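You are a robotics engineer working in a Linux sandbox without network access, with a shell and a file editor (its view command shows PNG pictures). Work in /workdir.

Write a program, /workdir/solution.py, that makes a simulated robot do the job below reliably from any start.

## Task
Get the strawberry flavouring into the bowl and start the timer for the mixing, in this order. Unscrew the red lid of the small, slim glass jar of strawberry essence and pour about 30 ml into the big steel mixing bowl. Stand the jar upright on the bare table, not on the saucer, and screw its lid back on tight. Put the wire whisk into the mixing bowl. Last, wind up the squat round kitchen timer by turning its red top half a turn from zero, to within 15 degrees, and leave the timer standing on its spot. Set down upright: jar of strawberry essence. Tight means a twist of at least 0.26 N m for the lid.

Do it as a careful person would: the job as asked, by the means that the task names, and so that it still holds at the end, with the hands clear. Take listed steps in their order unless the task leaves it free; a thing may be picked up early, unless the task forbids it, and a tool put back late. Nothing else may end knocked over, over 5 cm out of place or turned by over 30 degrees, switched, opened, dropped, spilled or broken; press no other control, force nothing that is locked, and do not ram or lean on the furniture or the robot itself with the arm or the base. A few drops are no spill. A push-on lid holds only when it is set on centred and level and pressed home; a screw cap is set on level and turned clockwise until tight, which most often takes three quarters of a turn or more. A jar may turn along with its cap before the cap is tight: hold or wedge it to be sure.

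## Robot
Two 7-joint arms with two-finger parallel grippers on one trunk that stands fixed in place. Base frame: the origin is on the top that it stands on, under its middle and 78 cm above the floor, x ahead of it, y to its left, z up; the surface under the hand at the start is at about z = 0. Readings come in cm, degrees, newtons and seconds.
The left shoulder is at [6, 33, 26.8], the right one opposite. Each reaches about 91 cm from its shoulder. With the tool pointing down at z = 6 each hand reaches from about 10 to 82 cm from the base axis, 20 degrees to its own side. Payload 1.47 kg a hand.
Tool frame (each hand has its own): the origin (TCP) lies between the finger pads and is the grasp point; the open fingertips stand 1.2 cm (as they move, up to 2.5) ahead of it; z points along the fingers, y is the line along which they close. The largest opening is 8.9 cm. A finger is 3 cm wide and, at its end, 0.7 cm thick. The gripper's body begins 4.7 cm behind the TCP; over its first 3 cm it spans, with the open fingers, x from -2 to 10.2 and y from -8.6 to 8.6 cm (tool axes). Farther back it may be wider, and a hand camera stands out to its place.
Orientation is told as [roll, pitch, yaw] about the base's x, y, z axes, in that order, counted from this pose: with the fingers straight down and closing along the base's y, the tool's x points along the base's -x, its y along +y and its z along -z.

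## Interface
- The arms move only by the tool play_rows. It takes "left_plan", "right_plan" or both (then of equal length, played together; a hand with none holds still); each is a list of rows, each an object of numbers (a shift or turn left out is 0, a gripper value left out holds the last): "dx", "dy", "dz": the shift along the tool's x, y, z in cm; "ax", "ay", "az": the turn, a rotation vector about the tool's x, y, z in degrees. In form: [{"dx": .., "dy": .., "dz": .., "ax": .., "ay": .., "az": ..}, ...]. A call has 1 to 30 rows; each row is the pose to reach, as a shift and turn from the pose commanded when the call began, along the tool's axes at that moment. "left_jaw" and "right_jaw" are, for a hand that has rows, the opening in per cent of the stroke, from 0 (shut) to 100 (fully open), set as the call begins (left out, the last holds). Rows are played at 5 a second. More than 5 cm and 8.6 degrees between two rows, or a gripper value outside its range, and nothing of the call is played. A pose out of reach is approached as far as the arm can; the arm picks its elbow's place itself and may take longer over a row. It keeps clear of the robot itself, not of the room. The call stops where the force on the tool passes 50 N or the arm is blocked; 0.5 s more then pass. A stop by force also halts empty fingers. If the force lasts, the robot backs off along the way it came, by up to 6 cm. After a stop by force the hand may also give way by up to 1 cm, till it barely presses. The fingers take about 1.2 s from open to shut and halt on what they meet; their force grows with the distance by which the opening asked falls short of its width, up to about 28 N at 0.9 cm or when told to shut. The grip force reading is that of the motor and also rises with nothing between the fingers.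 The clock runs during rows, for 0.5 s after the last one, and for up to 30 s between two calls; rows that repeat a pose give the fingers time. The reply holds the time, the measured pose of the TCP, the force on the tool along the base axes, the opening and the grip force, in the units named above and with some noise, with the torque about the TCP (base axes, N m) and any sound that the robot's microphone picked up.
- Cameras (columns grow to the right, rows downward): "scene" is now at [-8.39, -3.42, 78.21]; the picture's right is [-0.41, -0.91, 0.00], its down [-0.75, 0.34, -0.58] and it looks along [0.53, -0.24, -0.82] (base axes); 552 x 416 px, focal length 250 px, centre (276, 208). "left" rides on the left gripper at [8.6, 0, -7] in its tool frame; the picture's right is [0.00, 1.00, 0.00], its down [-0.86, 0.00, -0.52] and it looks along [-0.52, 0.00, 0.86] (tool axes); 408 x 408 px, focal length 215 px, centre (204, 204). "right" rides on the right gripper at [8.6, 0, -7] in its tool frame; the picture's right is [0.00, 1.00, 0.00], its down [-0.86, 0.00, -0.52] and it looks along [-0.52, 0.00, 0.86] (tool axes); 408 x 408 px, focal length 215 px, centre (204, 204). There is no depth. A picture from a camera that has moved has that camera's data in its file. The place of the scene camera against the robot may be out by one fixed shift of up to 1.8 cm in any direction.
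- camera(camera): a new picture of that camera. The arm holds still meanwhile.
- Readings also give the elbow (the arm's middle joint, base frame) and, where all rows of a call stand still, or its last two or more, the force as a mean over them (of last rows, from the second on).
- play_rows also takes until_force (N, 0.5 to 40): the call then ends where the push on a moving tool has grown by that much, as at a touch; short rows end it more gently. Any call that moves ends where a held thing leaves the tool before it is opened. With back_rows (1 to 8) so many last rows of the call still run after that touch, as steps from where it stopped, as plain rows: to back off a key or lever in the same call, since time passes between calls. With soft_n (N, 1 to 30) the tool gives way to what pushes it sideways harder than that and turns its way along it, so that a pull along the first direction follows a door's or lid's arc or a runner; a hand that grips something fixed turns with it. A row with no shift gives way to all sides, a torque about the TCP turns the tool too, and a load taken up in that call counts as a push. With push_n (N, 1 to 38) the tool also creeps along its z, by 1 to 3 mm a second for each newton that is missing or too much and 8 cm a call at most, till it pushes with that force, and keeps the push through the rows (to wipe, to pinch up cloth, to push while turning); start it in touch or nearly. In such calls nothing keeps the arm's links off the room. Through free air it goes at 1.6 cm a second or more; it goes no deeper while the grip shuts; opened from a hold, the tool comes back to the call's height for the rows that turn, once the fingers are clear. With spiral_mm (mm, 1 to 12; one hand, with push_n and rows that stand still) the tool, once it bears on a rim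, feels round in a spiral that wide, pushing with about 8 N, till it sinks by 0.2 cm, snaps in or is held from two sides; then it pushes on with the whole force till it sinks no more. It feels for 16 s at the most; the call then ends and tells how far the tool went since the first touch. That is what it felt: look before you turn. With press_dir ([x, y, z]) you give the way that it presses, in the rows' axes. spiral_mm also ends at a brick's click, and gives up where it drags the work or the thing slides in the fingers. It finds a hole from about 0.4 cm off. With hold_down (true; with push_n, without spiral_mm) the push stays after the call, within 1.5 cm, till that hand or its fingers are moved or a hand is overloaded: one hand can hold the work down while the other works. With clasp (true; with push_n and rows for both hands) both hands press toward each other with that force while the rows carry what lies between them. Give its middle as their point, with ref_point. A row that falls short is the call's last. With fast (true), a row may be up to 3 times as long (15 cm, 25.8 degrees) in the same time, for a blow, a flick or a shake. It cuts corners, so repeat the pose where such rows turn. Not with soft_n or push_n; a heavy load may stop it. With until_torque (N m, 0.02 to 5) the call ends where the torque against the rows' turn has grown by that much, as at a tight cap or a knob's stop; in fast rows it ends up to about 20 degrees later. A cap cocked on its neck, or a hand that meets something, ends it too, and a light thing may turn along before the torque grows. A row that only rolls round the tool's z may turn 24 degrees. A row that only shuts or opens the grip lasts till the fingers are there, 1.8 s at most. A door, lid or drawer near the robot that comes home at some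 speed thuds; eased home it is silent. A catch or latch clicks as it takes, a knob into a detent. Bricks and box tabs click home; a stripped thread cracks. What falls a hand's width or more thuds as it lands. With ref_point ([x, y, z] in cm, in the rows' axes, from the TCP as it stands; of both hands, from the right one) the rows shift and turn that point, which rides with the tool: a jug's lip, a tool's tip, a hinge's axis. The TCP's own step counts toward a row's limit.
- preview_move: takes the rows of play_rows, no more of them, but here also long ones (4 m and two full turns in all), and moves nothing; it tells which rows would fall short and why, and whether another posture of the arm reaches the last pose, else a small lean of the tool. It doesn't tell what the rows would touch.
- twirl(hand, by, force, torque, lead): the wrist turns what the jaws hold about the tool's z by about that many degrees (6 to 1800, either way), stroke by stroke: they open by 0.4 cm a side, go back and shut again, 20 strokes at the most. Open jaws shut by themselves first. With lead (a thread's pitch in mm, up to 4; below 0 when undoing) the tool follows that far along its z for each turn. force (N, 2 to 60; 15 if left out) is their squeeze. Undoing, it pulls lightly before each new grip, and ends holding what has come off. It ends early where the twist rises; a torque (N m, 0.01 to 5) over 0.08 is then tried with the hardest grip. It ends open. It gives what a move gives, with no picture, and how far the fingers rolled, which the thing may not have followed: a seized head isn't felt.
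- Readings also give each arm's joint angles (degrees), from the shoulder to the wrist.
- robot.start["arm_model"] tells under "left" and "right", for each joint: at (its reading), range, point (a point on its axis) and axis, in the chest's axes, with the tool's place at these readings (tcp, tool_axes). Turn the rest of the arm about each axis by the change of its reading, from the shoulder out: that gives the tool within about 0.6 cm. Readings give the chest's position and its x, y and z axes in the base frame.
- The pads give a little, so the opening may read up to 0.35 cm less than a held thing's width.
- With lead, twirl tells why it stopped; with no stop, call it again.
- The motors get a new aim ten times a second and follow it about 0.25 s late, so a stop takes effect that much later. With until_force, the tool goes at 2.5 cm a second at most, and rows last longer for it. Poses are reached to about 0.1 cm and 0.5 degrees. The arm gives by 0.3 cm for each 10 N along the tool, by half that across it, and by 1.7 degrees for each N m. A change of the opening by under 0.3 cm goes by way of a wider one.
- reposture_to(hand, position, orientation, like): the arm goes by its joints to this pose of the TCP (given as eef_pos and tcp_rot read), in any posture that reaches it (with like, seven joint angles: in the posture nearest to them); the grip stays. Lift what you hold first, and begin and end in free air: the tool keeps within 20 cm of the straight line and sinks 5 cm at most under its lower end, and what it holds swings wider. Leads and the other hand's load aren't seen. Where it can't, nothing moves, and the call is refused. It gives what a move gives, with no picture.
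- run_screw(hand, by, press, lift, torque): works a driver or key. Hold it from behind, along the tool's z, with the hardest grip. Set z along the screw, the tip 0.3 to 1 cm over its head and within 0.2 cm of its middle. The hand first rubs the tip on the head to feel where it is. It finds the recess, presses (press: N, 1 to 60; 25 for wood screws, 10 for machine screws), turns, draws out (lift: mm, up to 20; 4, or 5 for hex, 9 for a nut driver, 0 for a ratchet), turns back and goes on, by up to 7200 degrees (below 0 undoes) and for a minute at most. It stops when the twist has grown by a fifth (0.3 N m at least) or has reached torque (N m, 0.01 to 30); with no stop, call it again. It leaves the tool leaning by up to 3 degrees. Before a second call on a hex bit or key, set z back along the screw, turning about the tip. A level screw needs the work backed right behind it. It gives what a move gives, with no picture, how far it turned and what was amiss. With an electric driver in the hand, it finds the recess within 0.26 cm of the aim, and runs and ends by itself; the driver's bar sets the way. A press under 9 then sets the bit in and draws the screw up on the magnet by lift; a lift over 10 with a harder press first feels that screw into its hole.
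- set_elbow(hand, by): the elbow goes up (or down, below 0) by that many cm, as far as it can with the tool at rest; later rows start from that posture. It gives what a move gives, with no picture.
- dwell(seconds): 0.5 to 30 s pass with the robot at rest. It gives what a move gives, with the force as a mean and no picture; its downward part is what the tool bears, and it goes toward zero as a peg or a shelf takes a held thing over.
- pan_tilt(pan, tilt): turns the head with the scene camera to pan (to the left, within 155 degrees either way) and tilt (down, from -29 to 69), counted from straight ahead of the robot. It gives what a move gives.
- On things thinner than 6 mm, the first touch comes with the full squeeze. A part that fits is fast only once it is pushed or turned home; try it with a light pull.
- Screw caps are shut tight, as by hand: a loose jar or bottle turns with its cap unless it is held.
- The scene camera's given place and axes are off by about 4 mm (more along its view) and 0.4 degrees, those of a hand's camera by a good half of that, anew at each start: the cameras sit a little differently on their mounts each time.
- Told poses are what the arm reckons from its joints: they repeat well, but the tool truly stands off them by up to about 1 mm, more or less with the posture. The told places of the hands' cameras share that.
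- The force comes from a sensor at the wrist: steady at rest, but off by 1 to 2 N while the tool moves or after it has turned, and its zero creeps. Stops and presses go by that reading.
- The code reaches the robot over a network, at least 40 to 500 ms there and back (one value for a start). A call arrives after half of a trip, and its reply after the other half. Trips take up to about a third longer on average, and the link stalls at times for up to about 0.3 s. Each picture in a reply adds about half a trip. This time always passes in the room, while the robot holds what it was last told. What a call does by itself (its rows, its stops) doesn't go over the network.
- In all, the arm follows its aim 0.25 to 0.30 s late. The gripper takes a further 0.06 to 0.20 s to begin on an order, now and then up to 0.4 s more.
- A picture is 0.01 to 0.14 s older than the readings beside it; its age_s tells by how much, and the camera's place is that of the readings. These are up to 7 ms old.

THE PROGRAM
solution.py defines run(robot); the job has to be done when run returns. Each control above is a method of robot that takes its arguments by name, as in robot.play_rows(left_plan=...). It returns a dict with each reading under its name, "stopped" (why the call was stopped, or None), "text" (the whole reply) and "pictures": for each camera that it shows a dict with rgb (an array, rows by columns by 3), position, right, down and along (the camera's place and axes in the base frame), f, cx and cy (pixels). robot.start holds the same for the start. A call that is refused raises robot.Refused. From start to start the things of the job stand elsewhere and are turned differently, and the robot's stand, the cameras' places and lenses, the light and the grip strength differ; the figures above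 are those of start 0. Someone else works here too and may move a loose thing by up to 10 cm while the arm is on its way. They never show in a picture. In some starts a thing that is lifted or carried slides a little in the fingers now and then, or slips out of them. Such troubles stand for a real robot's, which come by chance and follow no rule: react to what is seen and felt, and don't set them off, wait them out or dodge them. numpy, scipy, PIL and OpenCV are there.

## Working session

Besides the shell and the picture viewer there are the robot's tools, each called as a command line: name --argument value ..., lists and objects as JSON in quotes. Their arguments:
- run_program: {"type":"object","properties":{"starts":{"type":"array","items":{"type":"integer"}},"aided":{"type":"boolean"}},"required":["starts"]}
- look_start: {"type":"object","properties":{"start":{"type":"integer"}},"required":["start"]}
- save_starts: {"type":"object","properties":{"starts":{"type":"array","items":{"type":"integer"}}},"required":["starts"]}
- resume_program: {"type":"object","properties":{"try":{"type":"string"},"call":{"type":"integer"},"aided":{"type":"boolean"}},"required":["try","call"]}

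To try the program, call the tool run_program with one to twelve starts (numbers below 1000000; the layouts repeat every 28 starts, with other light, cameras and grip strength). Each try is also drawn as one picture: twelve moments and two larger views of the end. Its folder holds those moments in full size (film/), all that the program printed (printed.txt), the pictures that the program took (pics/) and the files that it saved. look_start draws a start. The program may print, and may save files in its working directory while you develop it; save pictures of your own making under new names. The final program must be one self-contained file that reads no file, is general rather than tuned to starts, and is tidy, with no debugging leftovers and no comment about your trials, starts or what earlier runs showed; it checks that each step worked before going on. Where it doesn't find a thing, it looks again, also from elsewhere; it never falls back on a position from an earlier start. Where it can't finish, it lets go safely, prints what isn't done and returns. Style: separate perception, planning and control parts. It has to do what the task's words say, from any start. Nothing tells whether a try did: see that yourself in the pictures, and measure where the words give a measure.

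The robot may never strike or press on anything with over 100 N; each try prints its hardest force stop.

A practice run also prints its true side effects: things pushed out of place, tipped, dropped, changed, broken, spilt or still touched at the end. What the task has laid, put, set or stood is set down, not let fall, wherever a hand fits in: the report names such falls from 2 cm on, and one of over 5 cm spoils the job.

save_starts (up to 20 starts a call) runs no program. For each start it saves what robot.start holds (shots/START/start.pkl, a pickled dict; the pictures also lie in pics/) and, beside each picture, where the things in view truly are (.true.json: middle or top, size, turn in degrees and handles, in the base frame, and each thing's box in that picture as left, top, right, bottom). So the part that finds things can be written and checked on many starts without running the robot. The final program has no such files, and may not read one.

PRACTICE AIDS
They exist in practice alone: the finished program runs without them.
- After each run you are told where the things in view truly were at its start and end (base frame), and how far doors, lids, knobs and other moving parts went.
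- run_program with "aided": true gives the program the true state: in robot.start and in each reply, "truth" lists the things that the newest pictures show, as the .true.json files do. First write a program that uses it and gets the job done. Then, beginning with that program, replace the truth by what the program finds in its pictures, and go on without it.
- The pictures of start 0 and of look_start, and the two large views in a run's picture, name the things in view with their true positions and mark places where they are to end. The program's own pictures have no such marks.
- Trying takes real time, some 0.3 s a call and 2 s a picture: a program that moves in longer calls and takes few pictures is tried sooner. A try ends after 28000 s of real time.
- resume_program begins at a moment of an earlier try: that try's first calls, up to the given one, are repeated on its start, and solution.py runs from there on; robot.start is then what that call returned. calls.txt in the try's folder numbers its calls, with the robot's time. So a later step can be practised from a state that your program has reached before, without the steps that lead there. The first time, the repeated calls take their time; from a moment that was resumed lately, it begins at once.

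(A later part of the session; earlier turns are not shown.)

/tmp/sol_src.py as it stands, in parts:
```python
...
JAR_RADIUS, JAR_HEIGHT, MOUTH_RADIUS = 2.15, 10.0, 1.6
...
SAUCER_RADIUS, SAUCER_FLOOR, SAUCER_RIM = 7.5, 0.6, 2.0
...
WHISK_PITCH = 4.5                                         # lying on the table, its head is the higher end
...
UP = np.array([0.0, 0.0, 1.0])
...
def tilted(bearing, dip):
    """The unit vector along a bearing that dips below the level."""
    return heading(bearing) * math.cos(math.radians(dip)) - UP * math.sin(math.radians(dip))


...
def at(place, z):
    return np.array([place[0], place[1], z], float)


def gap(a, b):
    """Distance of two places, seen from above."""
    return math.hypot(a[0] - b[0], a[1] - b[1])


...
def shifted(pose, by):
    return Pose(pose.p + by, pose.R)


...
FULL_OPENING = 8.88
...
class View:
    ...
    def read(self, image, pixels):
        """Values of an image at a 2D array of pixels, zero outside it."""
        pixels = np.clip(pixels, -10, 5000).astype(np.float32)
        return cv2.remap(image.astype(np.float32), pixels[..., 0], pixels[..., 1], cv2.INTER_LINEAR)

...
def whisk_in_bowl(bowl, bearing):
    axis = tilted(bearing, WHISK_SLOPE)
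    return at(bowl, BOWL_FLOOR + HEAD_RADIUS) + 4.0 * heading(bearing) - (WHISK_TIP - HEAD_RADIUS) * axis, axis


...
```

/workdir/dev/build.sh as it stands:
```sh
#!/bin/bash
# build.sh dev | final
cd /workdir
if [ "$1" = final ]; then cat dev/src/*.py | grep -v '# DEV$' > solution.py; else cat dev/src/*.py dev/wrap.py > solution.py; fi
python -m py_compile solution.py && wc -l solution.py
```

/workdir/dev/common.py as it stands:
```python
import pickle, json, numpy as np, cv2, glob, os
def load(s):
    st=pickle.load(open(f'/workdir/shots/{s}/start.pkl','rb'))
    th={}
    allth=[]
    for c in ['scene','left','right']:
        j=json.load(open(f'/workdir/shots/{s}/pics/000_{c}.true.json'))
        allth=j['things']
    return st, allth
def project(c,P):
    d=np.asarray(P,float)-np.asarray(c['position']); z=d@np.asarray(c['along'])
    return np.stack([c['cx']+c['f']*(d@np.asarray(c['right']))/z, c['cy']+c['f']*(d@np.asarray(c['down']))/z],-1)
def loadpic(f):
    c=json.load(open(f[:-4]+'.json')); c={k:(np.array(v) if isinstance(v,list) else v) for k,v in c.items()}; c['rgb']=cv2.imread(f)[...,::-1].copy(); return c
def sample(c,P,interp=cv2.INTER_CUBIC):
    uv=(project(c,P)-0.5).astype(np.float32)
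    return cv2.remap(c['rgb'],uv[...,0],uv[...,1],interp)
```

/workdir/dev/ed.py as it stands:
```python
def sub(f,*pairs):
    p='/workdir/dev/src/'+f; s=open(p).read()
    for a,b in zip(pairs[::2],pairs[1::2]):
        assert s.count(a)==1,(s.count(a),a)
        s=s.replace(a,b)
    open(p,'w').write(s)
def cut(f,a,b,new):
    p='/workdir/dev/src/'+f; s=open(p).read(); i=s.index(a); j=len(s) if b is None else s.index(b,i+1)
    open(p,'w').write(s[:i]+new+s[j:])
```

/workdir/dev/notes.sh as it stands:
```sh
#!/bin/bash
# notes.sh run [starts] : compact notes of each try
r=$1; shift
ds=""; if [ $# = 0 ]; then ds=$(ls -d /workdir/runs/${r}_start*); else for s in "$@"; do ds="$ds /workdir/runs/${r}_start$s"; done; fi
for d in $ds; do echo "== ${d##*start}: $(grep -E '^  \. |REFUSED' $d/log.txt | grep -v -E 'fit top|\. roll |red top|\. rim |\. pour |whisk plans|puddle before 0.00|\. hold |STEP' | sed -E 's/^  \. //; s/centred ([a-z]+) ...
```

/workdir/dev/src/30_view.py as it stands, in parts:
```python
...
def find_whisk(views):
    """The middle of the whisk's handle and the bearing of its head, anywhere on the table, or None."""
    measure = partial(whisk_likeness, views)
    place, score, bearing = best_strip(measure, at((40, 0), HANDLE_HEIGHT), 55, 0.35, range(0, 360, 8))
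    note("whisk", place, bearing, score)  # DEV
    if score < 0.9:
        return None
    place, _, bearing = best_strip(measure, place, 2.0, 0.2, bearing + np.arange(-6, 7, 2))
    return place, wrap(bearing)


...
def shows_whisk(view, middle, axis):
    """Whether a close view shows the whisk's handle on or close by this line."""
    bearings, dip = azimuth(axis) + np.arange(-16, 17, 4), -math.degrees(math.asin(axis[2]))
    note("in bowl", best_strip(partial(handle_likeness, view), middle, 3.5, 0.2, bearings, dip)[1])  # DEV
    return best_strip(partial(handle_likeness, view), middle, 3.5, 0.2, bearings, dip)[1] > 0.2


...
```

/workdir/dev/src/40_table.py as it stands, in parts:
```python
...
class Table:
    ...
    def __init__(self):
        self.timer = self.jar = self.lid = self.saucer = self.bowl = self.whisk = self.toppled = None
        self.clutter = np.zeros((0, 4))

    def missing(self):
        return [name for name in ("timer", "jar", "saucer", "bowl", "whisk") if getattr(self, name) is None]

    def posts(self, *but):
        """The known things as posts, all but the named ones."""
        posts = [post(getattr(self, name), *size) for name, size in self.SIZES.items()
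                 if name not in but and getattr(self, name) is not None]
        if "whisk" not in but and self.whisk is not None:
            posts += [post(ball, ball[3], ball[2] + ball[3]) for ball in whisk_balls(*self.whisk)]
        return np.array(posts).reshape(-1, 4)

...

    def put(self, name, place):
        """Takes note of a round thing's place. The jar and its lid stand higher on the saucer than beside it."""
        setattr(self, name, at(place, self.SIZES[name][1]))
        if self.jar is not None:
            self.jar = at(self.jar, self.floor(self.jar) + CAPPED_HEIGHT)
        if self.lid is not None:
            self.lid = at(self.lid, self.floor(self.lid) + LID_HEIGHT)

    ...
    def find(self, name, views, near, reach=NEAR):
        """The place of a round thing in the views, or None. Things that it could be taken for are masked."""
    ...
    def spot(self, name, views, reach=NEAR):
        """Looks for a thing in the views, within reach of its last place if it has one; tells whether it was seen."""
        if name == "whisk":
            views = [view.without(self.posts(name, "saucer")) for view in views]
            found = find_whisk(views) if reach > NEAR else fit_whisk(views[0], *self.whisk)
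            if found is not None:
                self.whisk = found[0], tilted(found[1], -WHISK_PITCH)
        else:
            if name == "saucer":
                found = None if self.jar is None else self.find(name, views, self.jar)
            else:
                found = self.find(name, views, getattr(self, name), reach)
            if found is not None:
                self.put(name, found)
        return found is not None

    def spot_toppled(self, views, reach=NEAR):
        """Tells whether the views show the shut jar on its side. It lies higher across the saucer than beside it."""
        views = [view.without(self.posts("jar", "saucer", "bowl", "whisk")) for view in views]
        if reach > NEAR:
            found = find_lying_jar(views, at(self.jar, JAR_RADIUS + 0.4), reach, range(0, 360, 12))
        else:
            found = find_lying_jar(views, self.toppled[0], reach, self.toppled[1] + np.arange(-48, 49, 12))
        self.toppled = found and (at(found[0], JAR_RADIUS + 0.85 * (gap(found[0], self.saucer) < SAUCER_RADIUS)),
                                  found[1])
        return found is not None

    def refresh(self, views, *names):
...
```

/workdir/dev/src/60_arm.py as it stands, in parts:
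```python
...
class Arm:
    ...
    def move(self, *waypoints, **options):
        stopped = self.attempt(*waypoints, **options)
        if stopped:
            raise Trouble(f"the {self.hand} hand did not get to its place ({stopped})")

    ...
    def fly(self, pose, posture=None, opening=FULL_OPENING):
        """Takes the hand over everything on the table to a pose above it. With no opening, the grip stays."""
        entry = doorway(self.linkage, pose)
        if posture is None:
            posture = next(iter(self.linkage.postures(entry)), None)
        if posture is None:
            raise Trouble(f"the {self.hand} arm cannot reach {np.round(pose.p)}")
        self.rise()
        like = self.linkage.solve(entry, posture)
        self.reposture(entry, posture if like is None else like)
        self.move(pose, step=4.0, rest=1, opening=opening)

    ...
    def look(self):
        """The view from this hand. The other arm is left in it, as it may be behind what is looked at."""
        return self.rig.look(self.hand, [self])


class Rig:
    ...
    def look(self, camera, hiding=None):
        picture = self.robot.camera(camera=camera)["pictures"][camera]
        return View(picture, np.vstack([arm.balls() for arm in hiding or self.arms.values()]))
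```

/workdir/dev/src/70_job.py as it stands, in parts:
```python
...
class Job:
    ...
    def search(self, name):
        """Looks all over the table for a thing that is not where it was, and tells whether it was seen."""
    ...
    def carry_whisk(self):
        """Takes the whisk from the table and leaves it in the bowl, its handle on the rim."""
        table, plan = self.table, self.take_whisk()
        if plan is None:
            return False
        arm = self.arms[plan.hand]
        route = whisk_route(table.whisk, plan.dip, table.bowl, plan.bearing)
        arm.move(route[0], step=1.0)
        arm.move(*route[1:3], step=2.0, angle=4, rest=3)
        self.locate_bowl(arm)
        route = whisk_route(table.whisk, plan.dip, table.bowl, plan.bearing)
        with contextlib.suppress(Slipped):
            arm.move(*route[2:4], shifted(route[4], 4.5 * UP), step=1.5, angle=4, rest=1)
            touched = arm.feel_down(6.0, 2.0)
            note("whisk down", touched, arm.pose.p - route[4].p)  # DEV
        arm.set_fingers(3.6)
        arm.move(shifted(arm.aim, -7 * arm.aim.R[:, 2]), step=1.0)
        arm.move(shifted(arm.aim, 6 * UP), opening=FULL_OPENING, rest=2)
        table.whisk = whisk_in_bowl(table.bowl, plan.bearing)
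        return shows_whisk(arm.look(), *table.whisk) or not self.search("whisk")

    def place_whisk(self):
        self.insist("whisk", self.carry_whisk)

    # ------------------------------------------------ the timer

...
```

```bash
cd /workdir; dev/notes.sh 025 112; grep -n -A60 "STEP put the whisk" runs/025_start112/log.txt | cut -c1-220
```

```text
== 112: whisk [47.25 11.27 1.4 ] 8 1.45;c-jar;res 0.03;c-jar;res 0.05;pull 220 -5.56;pull 275 -0.22;lid on 0.04 0;puddle 0.73;stood [0.02 -0.02 -0.01];neck 0.87;c-lid;res 0.07;seat [0. 0.02 -0.05];lid on 0.88 0.89;c-jar;res 0.05;screw 55 False;screw 109.90 False;screw 164.90 False;screw 220 False;screw 250.10 True;tight 0.44;whisk plan right 75 -6.20;whisk fit [47.68 10.87 1.4 ] -4 0.45;whisk fit [47.08 10.96 1.4 ] 1 0.43;whisk down True [0.05 0.1 -0.4 ];in bowl 0.19;whisk [74.24 -12.4 1.4 ] 88 0.50;whisk [74.95 1.92 1.4 ] 272 0.91;whisk plan left 47 -96.18;TROUBLE the left hand did not get to its place (stopped in row 5 (left hand): the force on the tool passed its;
238:  . STEP put the whisk into the bowl
239-  . whisk plans 34 1.81
240-  . whisk plan right 75 -6.20
241-168 316.5 play  L [31.09,-2.61,33.98] [0.8,77.7,20.5] w7.25 g0.1 F[-0.2,0.0,0.4] M[0.02,-0.05,0.01] q[23,22,4,94,55,120,-130]
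242-169 320.6 repo  L [39.74,36.74,37.19] [-0.3,-0.4,179.2] w7.25 g0.1 F[-0.1,0.7,0.1] M[-0.09,-0.01,-0.01] q[77,-53,-46,115,-37,105,33]
243-170 323.5 repo  R [44.87,9.93,34.06] [0.2,15.0,-176.0] w5.2 g0.0 F[-0.4,1.8,-0.2] M[-0.31,-0.1,-0.03] q[51,12,1,87,-12,71,51]
244-171 325.9 play {'right_jaw': 100.0} R [45.44,10.86,20.96] [-0.1,15.1,-176.1] w8.88 g0.1 F[-0.2,1.6,0.0] M[-0.29,-0.07,-0.03] q[50,16,1,102,-15,52,56]
245-172 pic right
246-  . whisk fit [47.68 10.87  1.4 ] -4.00 0.45
247-173 328.6 play {'right_jaw': 100.0} R [44.95,11.27,10.93] [-0.3,15.2,-178.9] w8.88 g0.1 F[-0.2,1.5,-0.1] M[-0.27,-0.06,-0.01] q[52,24,0,108,-18,39,64]
248-174 pic right
249-  . whisk fit [47.08 10.96  1.4 ] 1.00 0.43
250-175 330.8 play {'right_jaw': 37.16} R [44.76,11.17,5.98] [-0.2,15.1,-179.0] w3.33 g0.0 F[-0.4,1.1,0.0] M[-0.21,-0.08,0.0] q[52,29,-1,110,-20,33,67]
251-176 333.3 play {'until_force': 5} R [44.73,11.24,3.02] [-0.2,15.1,-179.0] w3.33 g0.1 F[0.1,0.1,-0.3] M[-0.01,0.01,0.0] q[53,33,-2,109,-22,29,68]
252-177 334.7 play {'right_jaw': 0.0} R [44.73,11.25,3.03] [-0.3,15.1,-179.0] w2.05 g27.9 F[0.04,0.06,0.0] M[0.01,0.01,-0.01] q[53,33,-2,109,-22,29,68]
253-178 336.6 play  R [40.73,11.19,6.05] [-0.2,15.0,-178.9] w2.05 g27.7 F[0.3,0.1,-0.9] M[-0.01,0.09,0.0] q[56,26,-1,115,-22,32,71]
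254-179 342.6 play  R [40.79,-15.17,23.85] [-0.2,15.0,173.8] w2.05 g27.8 F[0.0,-0.07,-0.84] M[-0.03,0.04,0.0] q[44,-25,-12,142,-18,52,49]
255-180 pic right
256-181 pic scene
257-  . rim 12.90 [ 53.8 -16.8  12.5] 0.46 0.27000734
258-182 346.6 play  R [40.79,-15.28,21.12] [-0.3,-22.4,174.1] w2.05 g28.0 F[-0.1,0.9,-1.0] M[-0.11,0.04,0.04] q[45,2,-24,116,11,82,23]
259-183 352.5 play {'until_force': 2.0} R [40.83,-15.28,16.37] [-0.3,-22.3,174.1] w2.05 g27.9 F[0.2,-0.2,0.3] M[0.05,0.01,-0.02] q[44,5,-24,121,12,75,21]
260-    STOP stopped in row 26 (right hand): the force on the tool changed by as much as was asked; the commanded pose now lies on the row's line, as far along as 
261-  . whisk down True [ 0.05  0.1  -0.4 ]
262-184 353.8 play {'right_jaw': 40.54} R [40.75,-15.23,16.35] [-0.3,-22.3,174.1] w3.55 g0.1 F[0.21,-0.23,-0.02] M[0.05,0.0,-0.02] q[44,5,-24,121,12,75,21]
263-185 356.0 play  R [43.42,-15.56,22.84] [-0.3,-22.3,174.0] w3.55 g0.1 F[-0.2,-0.1,-0.3] M[0.02,-0.02,-0.02] q[42,6,-24,109,12,86,21]
264-186 357.5 play {'right_jaw': 100.0} R [43.42,-15.54,28.82] [-0.1,-22.6,173.9] w8.88 g0.0 F[-0.39,-0.12,0.39] M[0.03,-0.01,-0.01] q[42,5,-24,101,11,96,23]
265-187 pic right
266-  . in bowl 0.19
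267-188 359.0 play  R [43.45,-15.55,33.93] [-0.1,-22.6,173.8] w8.88 g0.1 F[-0.2,0.2,-0.2] M[-0.02,0.0,0.0] q[41,5,-23,92,11,104,24]
268-189 361.0 repo  R [39.7,-36.69,37.15] [0.3,-0.2,-179.3] w8.88 g0.0 F[0.5,-0.5,0.0] M[0.08,0.09,0.0] q[76,-53,-46,115,-37,105,33]
269-190 365.2 repo  L [21.99,20.02,37.96] [0.0,-0.1,0.1] w7.2 g0.0 F[0.1,0.3,0.2] M[-0.03,0.02,0.0] q[40,-51,0,132,0,100,-140]
270-191 366.3 play {'left_jaw': 100.0} L [21.99,20.02,38.04] [0.0,-0.1,0.1] w8.88 g0.2 F[0.2,0.0,0.4] M[0.0,0.03,0.0] q[40,-51,0,131,0,100,-140]
271-192 370.5 repo  R [21.99,-19.95,37.96] [-0.2,-0.1,0.2] w8.88 g0.0 F[0.3,-2.3,0.0] M[0.38,0.07,-0.03] q[40,-51,0,131,0,100,-140]
272-193 371.6 play {'right_jaw': 100.0} R [21.97,-20.05,38.07] [0.1,0.3,-0.4] w8.88 g0.0 F[0.6,-2.3,0.5] M[0.38,0.12,-0.03] q[40,-51,-1,131,0,100,-140]
273-194 pic left
274-195 pic right
275-196 pic scene
276-197 376.1 repo  L [52.01,14.02,37.99] [-0.1,8.2,170.0] w8.88 g0.1 F[-0.1,0.7,0.1] M[-0.1,-0.01,-0.02] q[22,-2,1,97,-2,78,14]
277-198 377.2 play {'left_jaw': 100.0} L [52.01,14.03,38.0] [0.1,7.6,170.0] w8.88 g0.0 F[0.1,0.7,-0.1] M[-0.1,0.01,-0.02] q[22,-2,1,96,-2,78,13]
278-199 380.9 repo  R [54.04,-18.01,38.0] [-0.1,8.1,-170.0] w8.88 g0.1 F[0.2,-0.8,-0.1] M[0.12,0.05,0.02] q[17,-1,1,96,-1,78,8]
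279-200 382.0 play {'right_jaw': 100.0} R [53.95,-17.97,38.0] [-0.1,8.2,-169.9] w8.88 g0.0 F[0.1,-0.7,-0.1] M[0.1,0.03,0.02] q[17,-2,1,96,-1,78,8]
280-201 pic left
281-202 pic right
282-  . whisk [ 74.24 -12.4    1.4 ] 88 0.50
283-203 390.6 repo  L [58.0,20.03,37.99] [-0.2,21.9,179.8] w8.88 g0.0 F[-0.1,0.4,0.4] M[-0.05,0.0,-0.02] q[18,-5,-2,105,-7,59,19]
284-204 391.7 play {'left_jaw': 100.0} L [58.02,20.03,38.02] [0.1,22.1,-179.9] w8.88 g0.0 F[-0.3,0.3,0.4] M[-0.03,-0.02,-0.03] q[18,-5,-2,105,-7,59,19]
285-205 393.5 repo  R [43.97,-23.96,37.99] [0.0,10.1,-130.0] w8.88 g0.1 F[0.2,-1.1,0.2] M[0.16,0.05,0.02] q[9,-23,0,117,7,78,-41]
286-206 394.6 play {'right_jaw': 100.0} R [44.08,-24.04,37.97] [0.0,10.1,-130.1] w8.88 g0.1 F[0.5,-1.1,0.2] M[0.16,0.09,0.02] q[9,-23,0,117,7,79,-41]
287-207 pic left
288-208 pic right
289-  . whisk [74.95  1.92  1.4 ] 272 0.91
290-  . whisk plans 10 26.24
291-  . whisk plan left 47 -96.18
292-209 406.9 repo  R [39.79,-36.7,37.18] [0.2,-0.1,-179.4] w8.88 g0.0 F[0.4,-0.7,-0.6] M[0.11,0.07,0.0] q[76,-53,-46,115,-37,105,33]
293-210 409.8 repo  L [63.55,7.05,34.02] [-0.1,43.1,96.1] w8.88 g0.1 F[-0.4,0.4,0.3] M[0.0,-0.03,0.03] q[12,18,-1,87,45,67,-88]
294-211 411.4 play {'left_jaw': 100.0} L [70.89,5.78,25.37] [-0.2,42.6,95.9] w8.88 g0.1 F[-4.7,1.2,2.6] M[0.11,-0.4,0.33] q[11,37,1,72,45,64,-90]
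295-    STOP stopped in row 5 (left hand): the force on the tool passed its limit at 50 N (the readings are from after the stop); the commanded pose is now the mea
296-    TEXT ['stops so far: 1, the hardest at 50 N']
297-  . TROUBLE the left hand did not get to its place (stopped in row 5 (left hand): the force on the tool passed its limit at 50 N (the readings are from after the stop); the commanded pose is now the measured one)
298-212 412.3 play {'right_jaw': 100.0} R [39.75,-36.78,37.2] [0.2,0.0,-179.3] w8.88 g0.1 F[-0.08,-0.75,-0.26] M[0.12,-0.03,0.0] q[76,-53,-46,115,-37,105,33]
```

View /workdir/runs/025_start112/film.png

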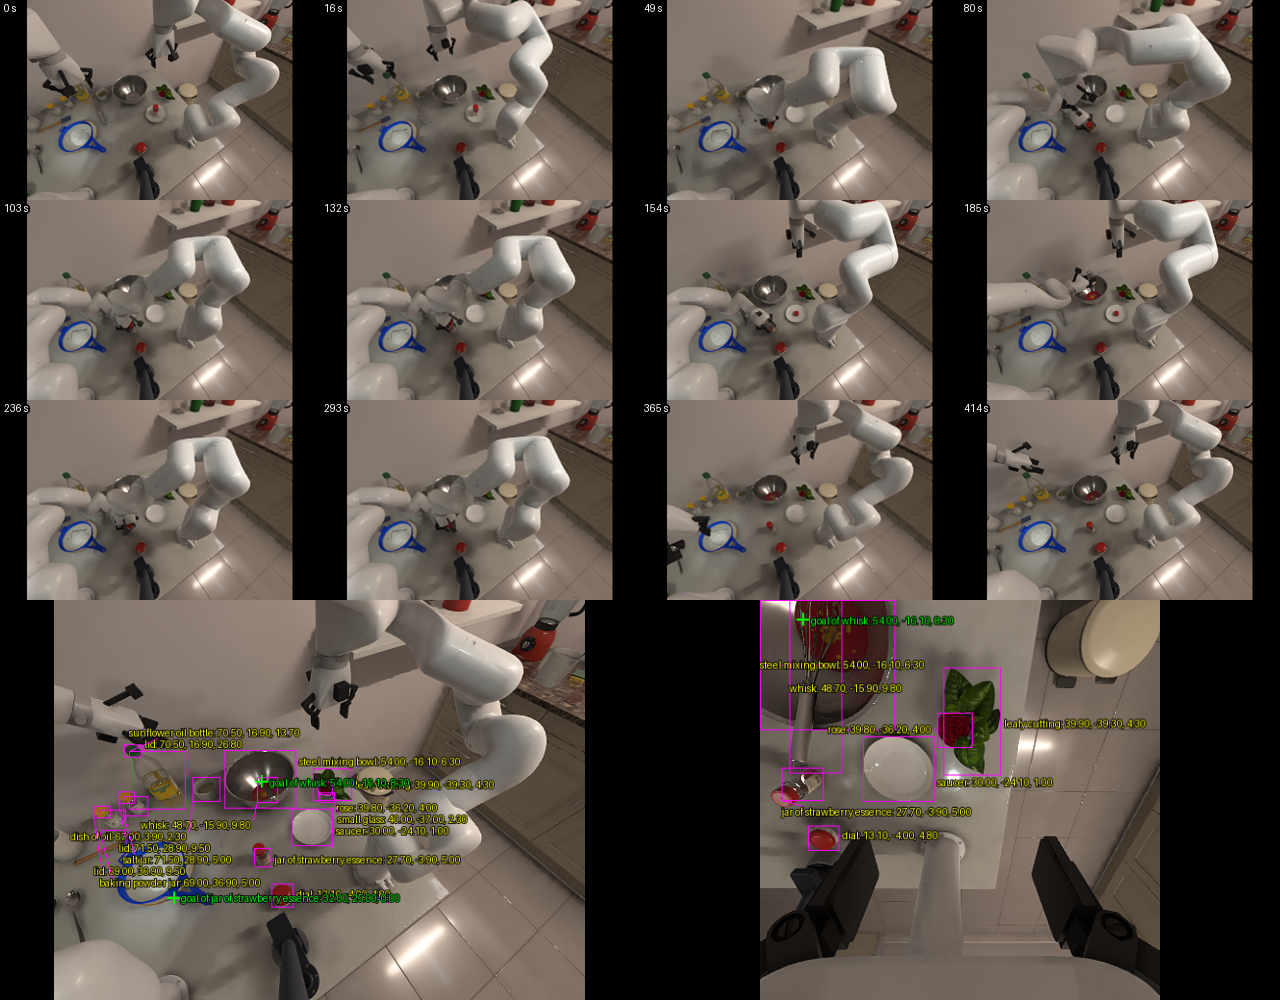

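```bash
cd /workdir; grep -h "in bowl" runs/02[2-5]_start*/log.txt | awk '{print $4}' | sort -n | tr '\n' ' '; echo; grep -hE "^  \. whisk \[" runs/02[2-5]_start*/log.txt | awk '{print $NF}' | sort -n | tr '\n' ' '; echo; cat dev/pics.py; cat dev/t_inb.py | head -50; rm -f /tmp/m.png; python - <<'E'
import re,glob
out=[]
for d in sorted(glob.glob('/workdir/runs/025_start*')):
    L=open(d+'/log.txt').read().split('\n')
    for i,l in enumerate(L):
        if 'in bowl' in l and l.startswith('  .'): out.append((d.split('runs/')[1].replace('start',''),L[i-1].split()[0],l.split()[-1]))
print(out)
E
```

```text
0.19 0.26 0.30 0.31 0.31 0.32 0.34 0.36 0.37 0.39 0.40 0.40 0.41 0.42 0.42 0.43 0.45 0.45 0.45 0.47 0.48 0.50 0.53 
0.50 0.91 1.25 1.35 1.39 1.41 1.41 1.41 1.43 1.44 1.45 1.45 1.46 1.46 1.47 1.47 1.47 1.47 1.48 1.48 1.49 1.49 1.49 1.50 1.50 1.50 1.50 1.50 
"""pics.py cols scale run_start:tag,tag[@x0,y0,x1,y1] ..."""
import sys,json,glob,os,cv2,numpy as np
cols,sc=int(sys.argv[1]),float(sys.argv[2]); ims=[]
for a in sys.argv[3:]:
    a,_,box=a.partition('@'); d,tags=a.split(':'); d='/workdir/runs/'+d.replace('_','_start')
    idx=json.load(open(d+'/index.json')); fs=[f for f in sorted(glob.glob(d+'/pics/*.png')) if not os.path.basename(f).startswith('000')]
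    m={e['tag']:f for e,f in zip(idx,fs)}
    for t in tags.split(','):
        im=cv2.imread(m[t])
        if box: x0,y0,x1,y1=map(int,box.split(',')); im=im[y0:y1,x0:x1]
        im=cv2.resize(im,None,fx=sc,fy=sc,interpolation=cv2.INTER_CUBIC if sc>1 else cv2.INTER_AREA)
        cv2.putText(im,d.split('start')[-1]+':'+t,(3,14),0,0.5,(0,255,255),1); ims.append(im)
H=max(i.shape[0] for i in ims); W=max(i.shape[1] for i in ims); rows=-(-len(ims)//cols)
out=np.zeros((rows*H,cols*W,3),np.uint8)
for k,im in enumerate(ims): out[k//cols*H:k//cols*H+im.shape[0],k%cols*W:k%cols*W+im.shape[1]]=im
cv2.imwrite('/tmp/m.png',out)
from t_neck import *
from functools import partial
for a in sys.argv[1:]:
    d,t=a.split(':'); f,e=views('/workdir/runs/'+d.replace('_','_start'))[t]; v=S.View(loadpic(f),np.zeros((0,4)))
    T={x['name']:x for x in e['truth']}; bowl=np.array(T['steel mixing bowl']['centre']); b=T['whisk']['yaw']; out=[]
    for db in (0,-45,-30,30,45):
        mid,ax=S.whisk_in_bowl(bowl,b+db)
        p,s,bb=S.best_strip(partial(S.handle_likeness,v),mid,3.0,0.2,b+db+np.arange(-12,13,4),S.WHISK_SLOPE); out+=['%.2f'%s]+([p-mid,bb-b] if db==0 else [])
    print(a,*out)
[('025_112', '187', '0.19'), ('025_113', '186', '0.42'), ('025_114', '197', '0.31'), ('025_115', '197', '0.43'), ('025_116', '193', '0.45'), ('025_117', '186', '0.37'), ('025_118', '215', '0.53'), ('025_119', '208', '0.45'), ('025_120', '191', '0.47'), ('025_121', '191', '0.31'), ('025_124', '176', '0.50'), ('025_131', '185', '0.30')]
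```

```bash
cd /workdir; python dev/pics.py 4 0.8 025_112:187,207,201,208 025_114:197 025_121:191 025_131:185 025_118:215; cat dev/t_neck.py | head -30; cat dev/ds.py
```

```text
import sys; sys.path.insert(0,'/workdir/dev')
from ds import *
S=src('59'); np.set_printoptions(precision=2,suppress=True,linewidth=220)
def mouth_scores(view,mouths):
    toward=S.azimuth(view.eye-mouths.mean(axis=0))
    busy=cv2.GaussianBlur(np.abs(view.detail),(0,0),1.0)
    def ring(radii,angles):
        pts=np.vstack([S.heading(toward+angles)*r for r in radii])
        return np.log(view.read(busy,view.pixels(mouths[:,None]+pts))+0.02).mean(axis=1)
    far=np.linspace(80,280,41)
    return ring((1.4,1.5,1.6),np.arange(0,360,6))-ring((1.9,2.05),far)
def views(d):
    idx=json.load(open(d+'/index.json')); fs=[f for f in sorted(glob.glob(d+'/pics/*.png')) if not os.path.basename(f).startswith('000')]
    return {e['tag']:(f,e) for e,f in zip(idx,fs)}
if __name__=='__main__':
  for a in sys.argv[1:]:
    d,tags=a.split(':'); m=views('/workdir/runs/'+d.replace('_','_start'))
    for t in tags.split(','):
        f,e=m[t]; v=S.View(loadpic(f),np.zeros((0,4)))
        c=np.array([x['centre'] for x in e['truth'] if x['name'].startswith('jar')][0])
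        ms=S.sheet(S.around(c,3.0),10.0,0.08).reshape(-1,3); sc=mouth_scores(v,ms); p,s=S.peak(sc,ms)
        print(d,t,'err',(p-c)[:2],'score %.2f'%s,'second %.2f'%sc[np.linalg.norm(ms-p,axis=1)>0.8].max())
import sys,glob,json,os,pickle,numpy as np,cv2
sys.path.insert(0,'/workdir/dev')
from common import load,loadpic
def src(upto='99'):
    g={}
    code=''.join(open(f).read() for f in sorted(glob.glob('/workdir/dev/src/*.py')) if os.path.basename(f)[:2]<=upto)
    open('/tmp/sol_src.py','w').write(code)
    sys.path.insert(0,'/tmp'); import importlib, sol_src; return importlib.reload(sol_src)
def shots(d):
    """list of (tag, cam, picture, state), truth dict for a try folder with index.json"""
    idx=json.load(open(d+'/index.json')); s=int(d.split('start')[-1])
    fs=[f for f in sorted(glob.glob(d+'/pics/*.png')) if not os.path.basename(f).startswith('000')]
    T={}
    out=[]
    for e,f in zip(idx,fs):
        assert e['cam'] in f
        for t in e['truth'] or []:
            if t['name']!='lid' or abs(t['centre'][2]-10.1)<.3 and t['size'][0]>3.8 and t['centre'][1]<5: T[t['name']]=t
        out.append((e['tag'],e['cam'],loadpic(f),e['state']))
    return out,T
```

View /tmp/m.png

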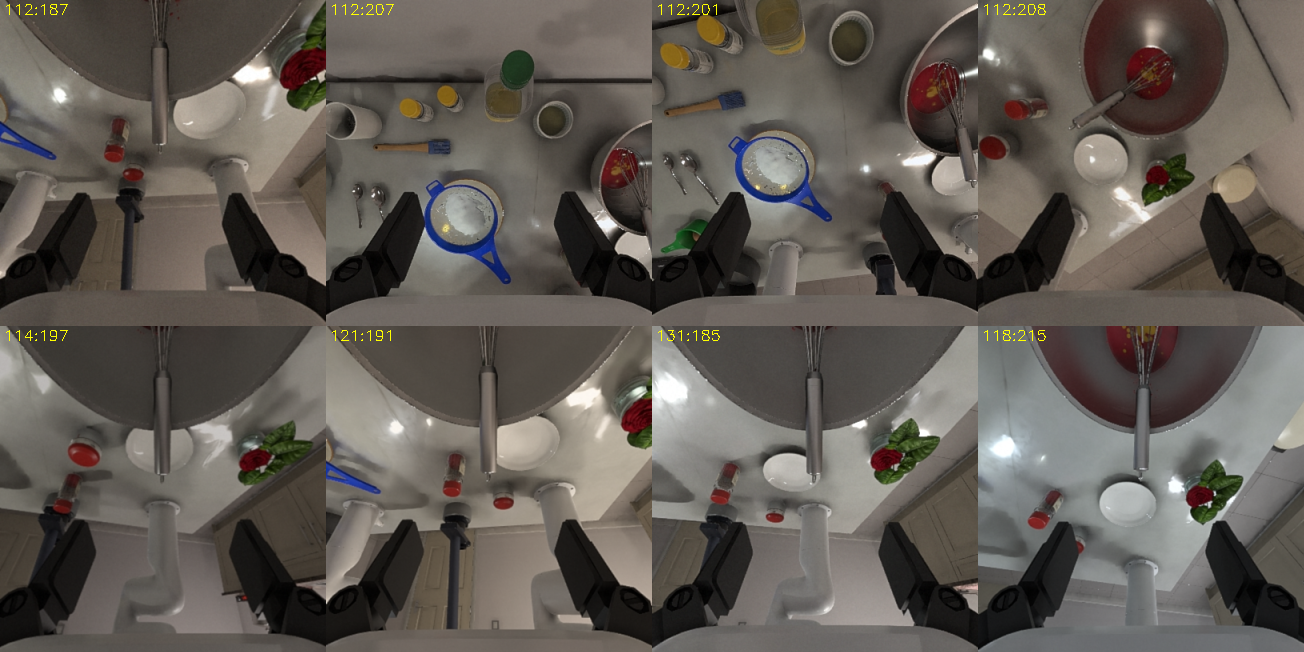

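```bash
cd /workdir/dev; cp -r src src_025; python - <<'E'
from ed import *
sub('70_job.py','''        arm.move(shifted(arm.aim, 6 * UP), opening=FULL_OPENING, rest=2)
        table.whisk = whisk_in_bowl(table.bowl, plan.bearing)
        return shows_whisk(arm.look(), *table.whisk) or not self.search("whisk")
''','''        table.whisk = whisk_in_bowl(table.bowl, plan.bearing)
        for pose in (shifted(route[2], 4 * UP), shifted(arm.aim, 6 * UP)):
            arm.move(pose, opening=FULL_OPENING, rest=2)
            if shows_whisk(arm.look(), *table.whisk):
                return True
        return not self.search("whisk")
''')
sub('30_view.py','    if score < 0.9:\n','    if score < 1.05:\n')
sub('40_table.py','''    def put(self, name, place):''','''    def reaches(self, place):
        """Whether the table is known to reach this far ahead. Past the things on it there may be a wall."""
        return self.missing() or place[0] < max(x + radius for x, _, radius, _ in self.posts())

    def put(self, name, place):''',
'''            if found is not None:
                self.whisk = found[0], tilted(found[1], -WHISK_PITCH)
        else:
            if name == "saucer":
                found = None if self.jar is None else self.find(name, views, self.jar)
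            else:
                found = self.find(name, views, getattr(self, name), reach)
            if found is not None:
                self.put(name, found)
        return found is not None
''','''            if found is None or not self.reaches(found[0]):
                return False
            self.whisk = found[0], tilted(found[1], -WHISK_PITCH)
            return True
        if name == "saucer":
            found = None if self.jar is None else self.find(name, views, self.jar)
        else:
            found = self.find(name, views, getattr(self, name), reach)
        if found is not None:
            self.put(name, found)
        return found is not None
''',
'''        self.toppled = found and (at(found[0], JAR_RADIUS + 0.85 * (gap(found[0], self.saucer) < SAUCER_RADIUS)),
                                  found[1])
        return found is not None
''','''        self.toppled = None
        if found is not None and self.reaches(found[0]):
            self.toppled = at(found[0], JAR_RADIUS + 0.85 * (gap(found[0], self.saucer) < SAUCER_RADIUS)), found[1]
        return self.toppled is not None
''')
sub('60_arm.py','''        self.move(pose, step=4.0, rest=1, opening=opening)''','''        self.move(pose, step=4.0, rest=1, opening=opening, until_force=15 if pose.p[2] < entry.p[2] - 2 else None)''')
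E
cd /workdir; dev/notes.sh 025 131 114 118 119 121 | cut -c1-1500
```

```text
== 131: whisk [44.68 11.97 1.4 ] 8 1.41;c-jar;res 0.09;c-jar;res 0.02;pull 195 -5.20;pull 260 -6.23;pull 325 -0.58;lid on 0.02 0;puddle 0.74;stood [-0.07 0.02 0.06];neck 0.88;c-lid;res 0.03;seat [0.06 -0. -0.03];lid on 0.88 0.89;c-jar;res 0.11;screw 65.18 False;screw 130.26 False;screw 195.53 False;screw 250.51 True;tight 0.44;whisk plan right 75 11.38;whisk fit [44.49 11.76 1.4 ] 2 0.38;whisk fit [43.99 11.56 1.4 ] 0 0.43;whisk down True [0.03 -0.09 -0.49];in bowl 0.30;c-timer;res 0.33;wound 22.60;wound 45.30;wound 68;wound 90.80;wound 113.30;wound 136.20;wound 159;wound 182.40;
== 114: whisk [49.8 11.9 1.4] 0 1.50;c-jar;res 0.15;c-jar;res 0.18;pull 195 -6.80;pull 260 -7.35;pull 325 -1.08;lid on 0.09 0.01;puddle 0.73;stood [-0.03 0.04 -0.03];neck 0.91;c-lid;res 0.23;seat [0.08 -0.01 1.08];spiral [0.14 0.12 -0.05];lid on 0.69 0.79;c-jar;res 0.26;screw 64.92 False;screw 129.84 False;screw 194.77 False;screw 250.99 True;tight 0.46;whisk plan right 65 19.70;whisk fit [51.04 10.74 1.4 ] 2 0.33;whisk fit [46.12 13.17 1.4 ] 1 0.40;whisk plan right 75 19.70;whisk fit [45.73 13.08 1.4 ] 1 0.35;whisk fit [45.97 13.31 1.4 ] 1 0.38;nudge [-0. -1. -0.] 3.63;whisk down True [-0.2 -0.02 -0.66];in bowl 0.31;c-timer;res 0.28;wound 182.60;
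== 118: whisk [51.9 13.3 1.4] 0 1.46;c-jar;res 0.12;c-jar;res 0.09;pull 220 -6.44;pull 275 -0.17;lid on 0.11 0;puddle 0.72;stood [-0.05 -0.01 0.07];neck 0.87;c-lid;res 0.08;seat [-0.05 -0.03 -0.04];lid on 0.67 0.78;c-jar;res 0.08;screw 55.33 False;screw 110.56 False;screw 165.69 False;screw 220.72 False;screw 251.75 True;tight 0.48;whisk plan right 55 15.17;whisk fit [52.63 12.65 1.4 ] -6 0.41;whisk fit [52.64 13.05 1.4 ] 0 0.39;LOST the right hand lost what it held;whisk [50.5 13.65 1.4 ] 0 1.47;whisk plan right 55 15.17;whisk fit [51.24 12.77 1.4 ] -6 0.42;whisk fit [51.14 12.88 1.4 ] -2 0.48;whisk down True [-0.02 -0.03 0.51];in bowl 0.53;c-timer;res 0.02;wound 182.40;
== 119: whisk [47.35 8.05 1.4 ] 0 1.45;c-jar;res 0.02;c-jar;res 0.02;pull 220 -6.46;pull 275 -0.33;lid on 0.15 0;puddle 0.75;stood [0. -0.01 -0.06];neck 0.88;c-lid;res 0.04;seat [0.03 -0.03 -0.02];lid on 0.78 0.81;c-jar;res 0.10;screw 55.12 False;screw 110.44 False;screw 165.66 False;screw 220.98 False;screw 251.10 True;tight 0.43;whisk plan right 65 7.50;whisk fit [48.12 7.6 1.4 ] -4 0.47;whisk fit [48.02 8. 1.4 ] 0 0.48;nudge [0.02 -1. 0. ] 5.51;nudge [0.02 -1. 0. ] 5.51;nudge [0.02 -1. 0. ] 4.39;whisk plan right 65 7.50;whisk fit [40.49 9.72 1.4 ] 1 0.44;whisk plan right 65 7.50;whisk fit [40.19 9.83 1.4 ] 1 0.49;whisk fit [39.99 9.63 1.4 ] 1 0.52;whisk down True [-0.12 -0.05 -0.57];in bowl 0.45;c-timer;res 0.30;wound 91.10;wound 182.40;
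== 121: whisk [45.37 12.07 1.4 ] 8 1.49;c-jar;res 0.16;c-jar;res 0.12;pull 220 -7.49;pull 275 -0.59;lid on 0.01 0;puddle 0.73;stood [0.01 0.01 0.01];neck 0.83;c-lid;res 0.21;seat [-0.01 -0.03 -0.04];lid on 0.85 0.85;c-jar;res 0.24;screw 44.94 False;screw 89.98 False;screw 135.22 False;screw 180.26 False;screw 225.40 False;screw 250.94 True;tight 0.45;whisk plan right 75 -8.12;whisk fit [45.59 11.67 1.4 ] 2 0.44;whisk fit [45.16 11.5 1.4 ] -7 0.42;whisk down True [0.09 -0.04 -0.79];in bowl 0.31;c-timer;res 0.17;wound 45.50;wound 91;wound 136.90;wound 182.70;
```

```bash
cd /workdir/dev; python - <<'E'
from ed import *
sub('40_table.py','return self.missing() or place[0]','return self.whisk is None or place[0]')
E
cd /workdir; dev/build.sh dev
```

```text
1833 solution.py
```

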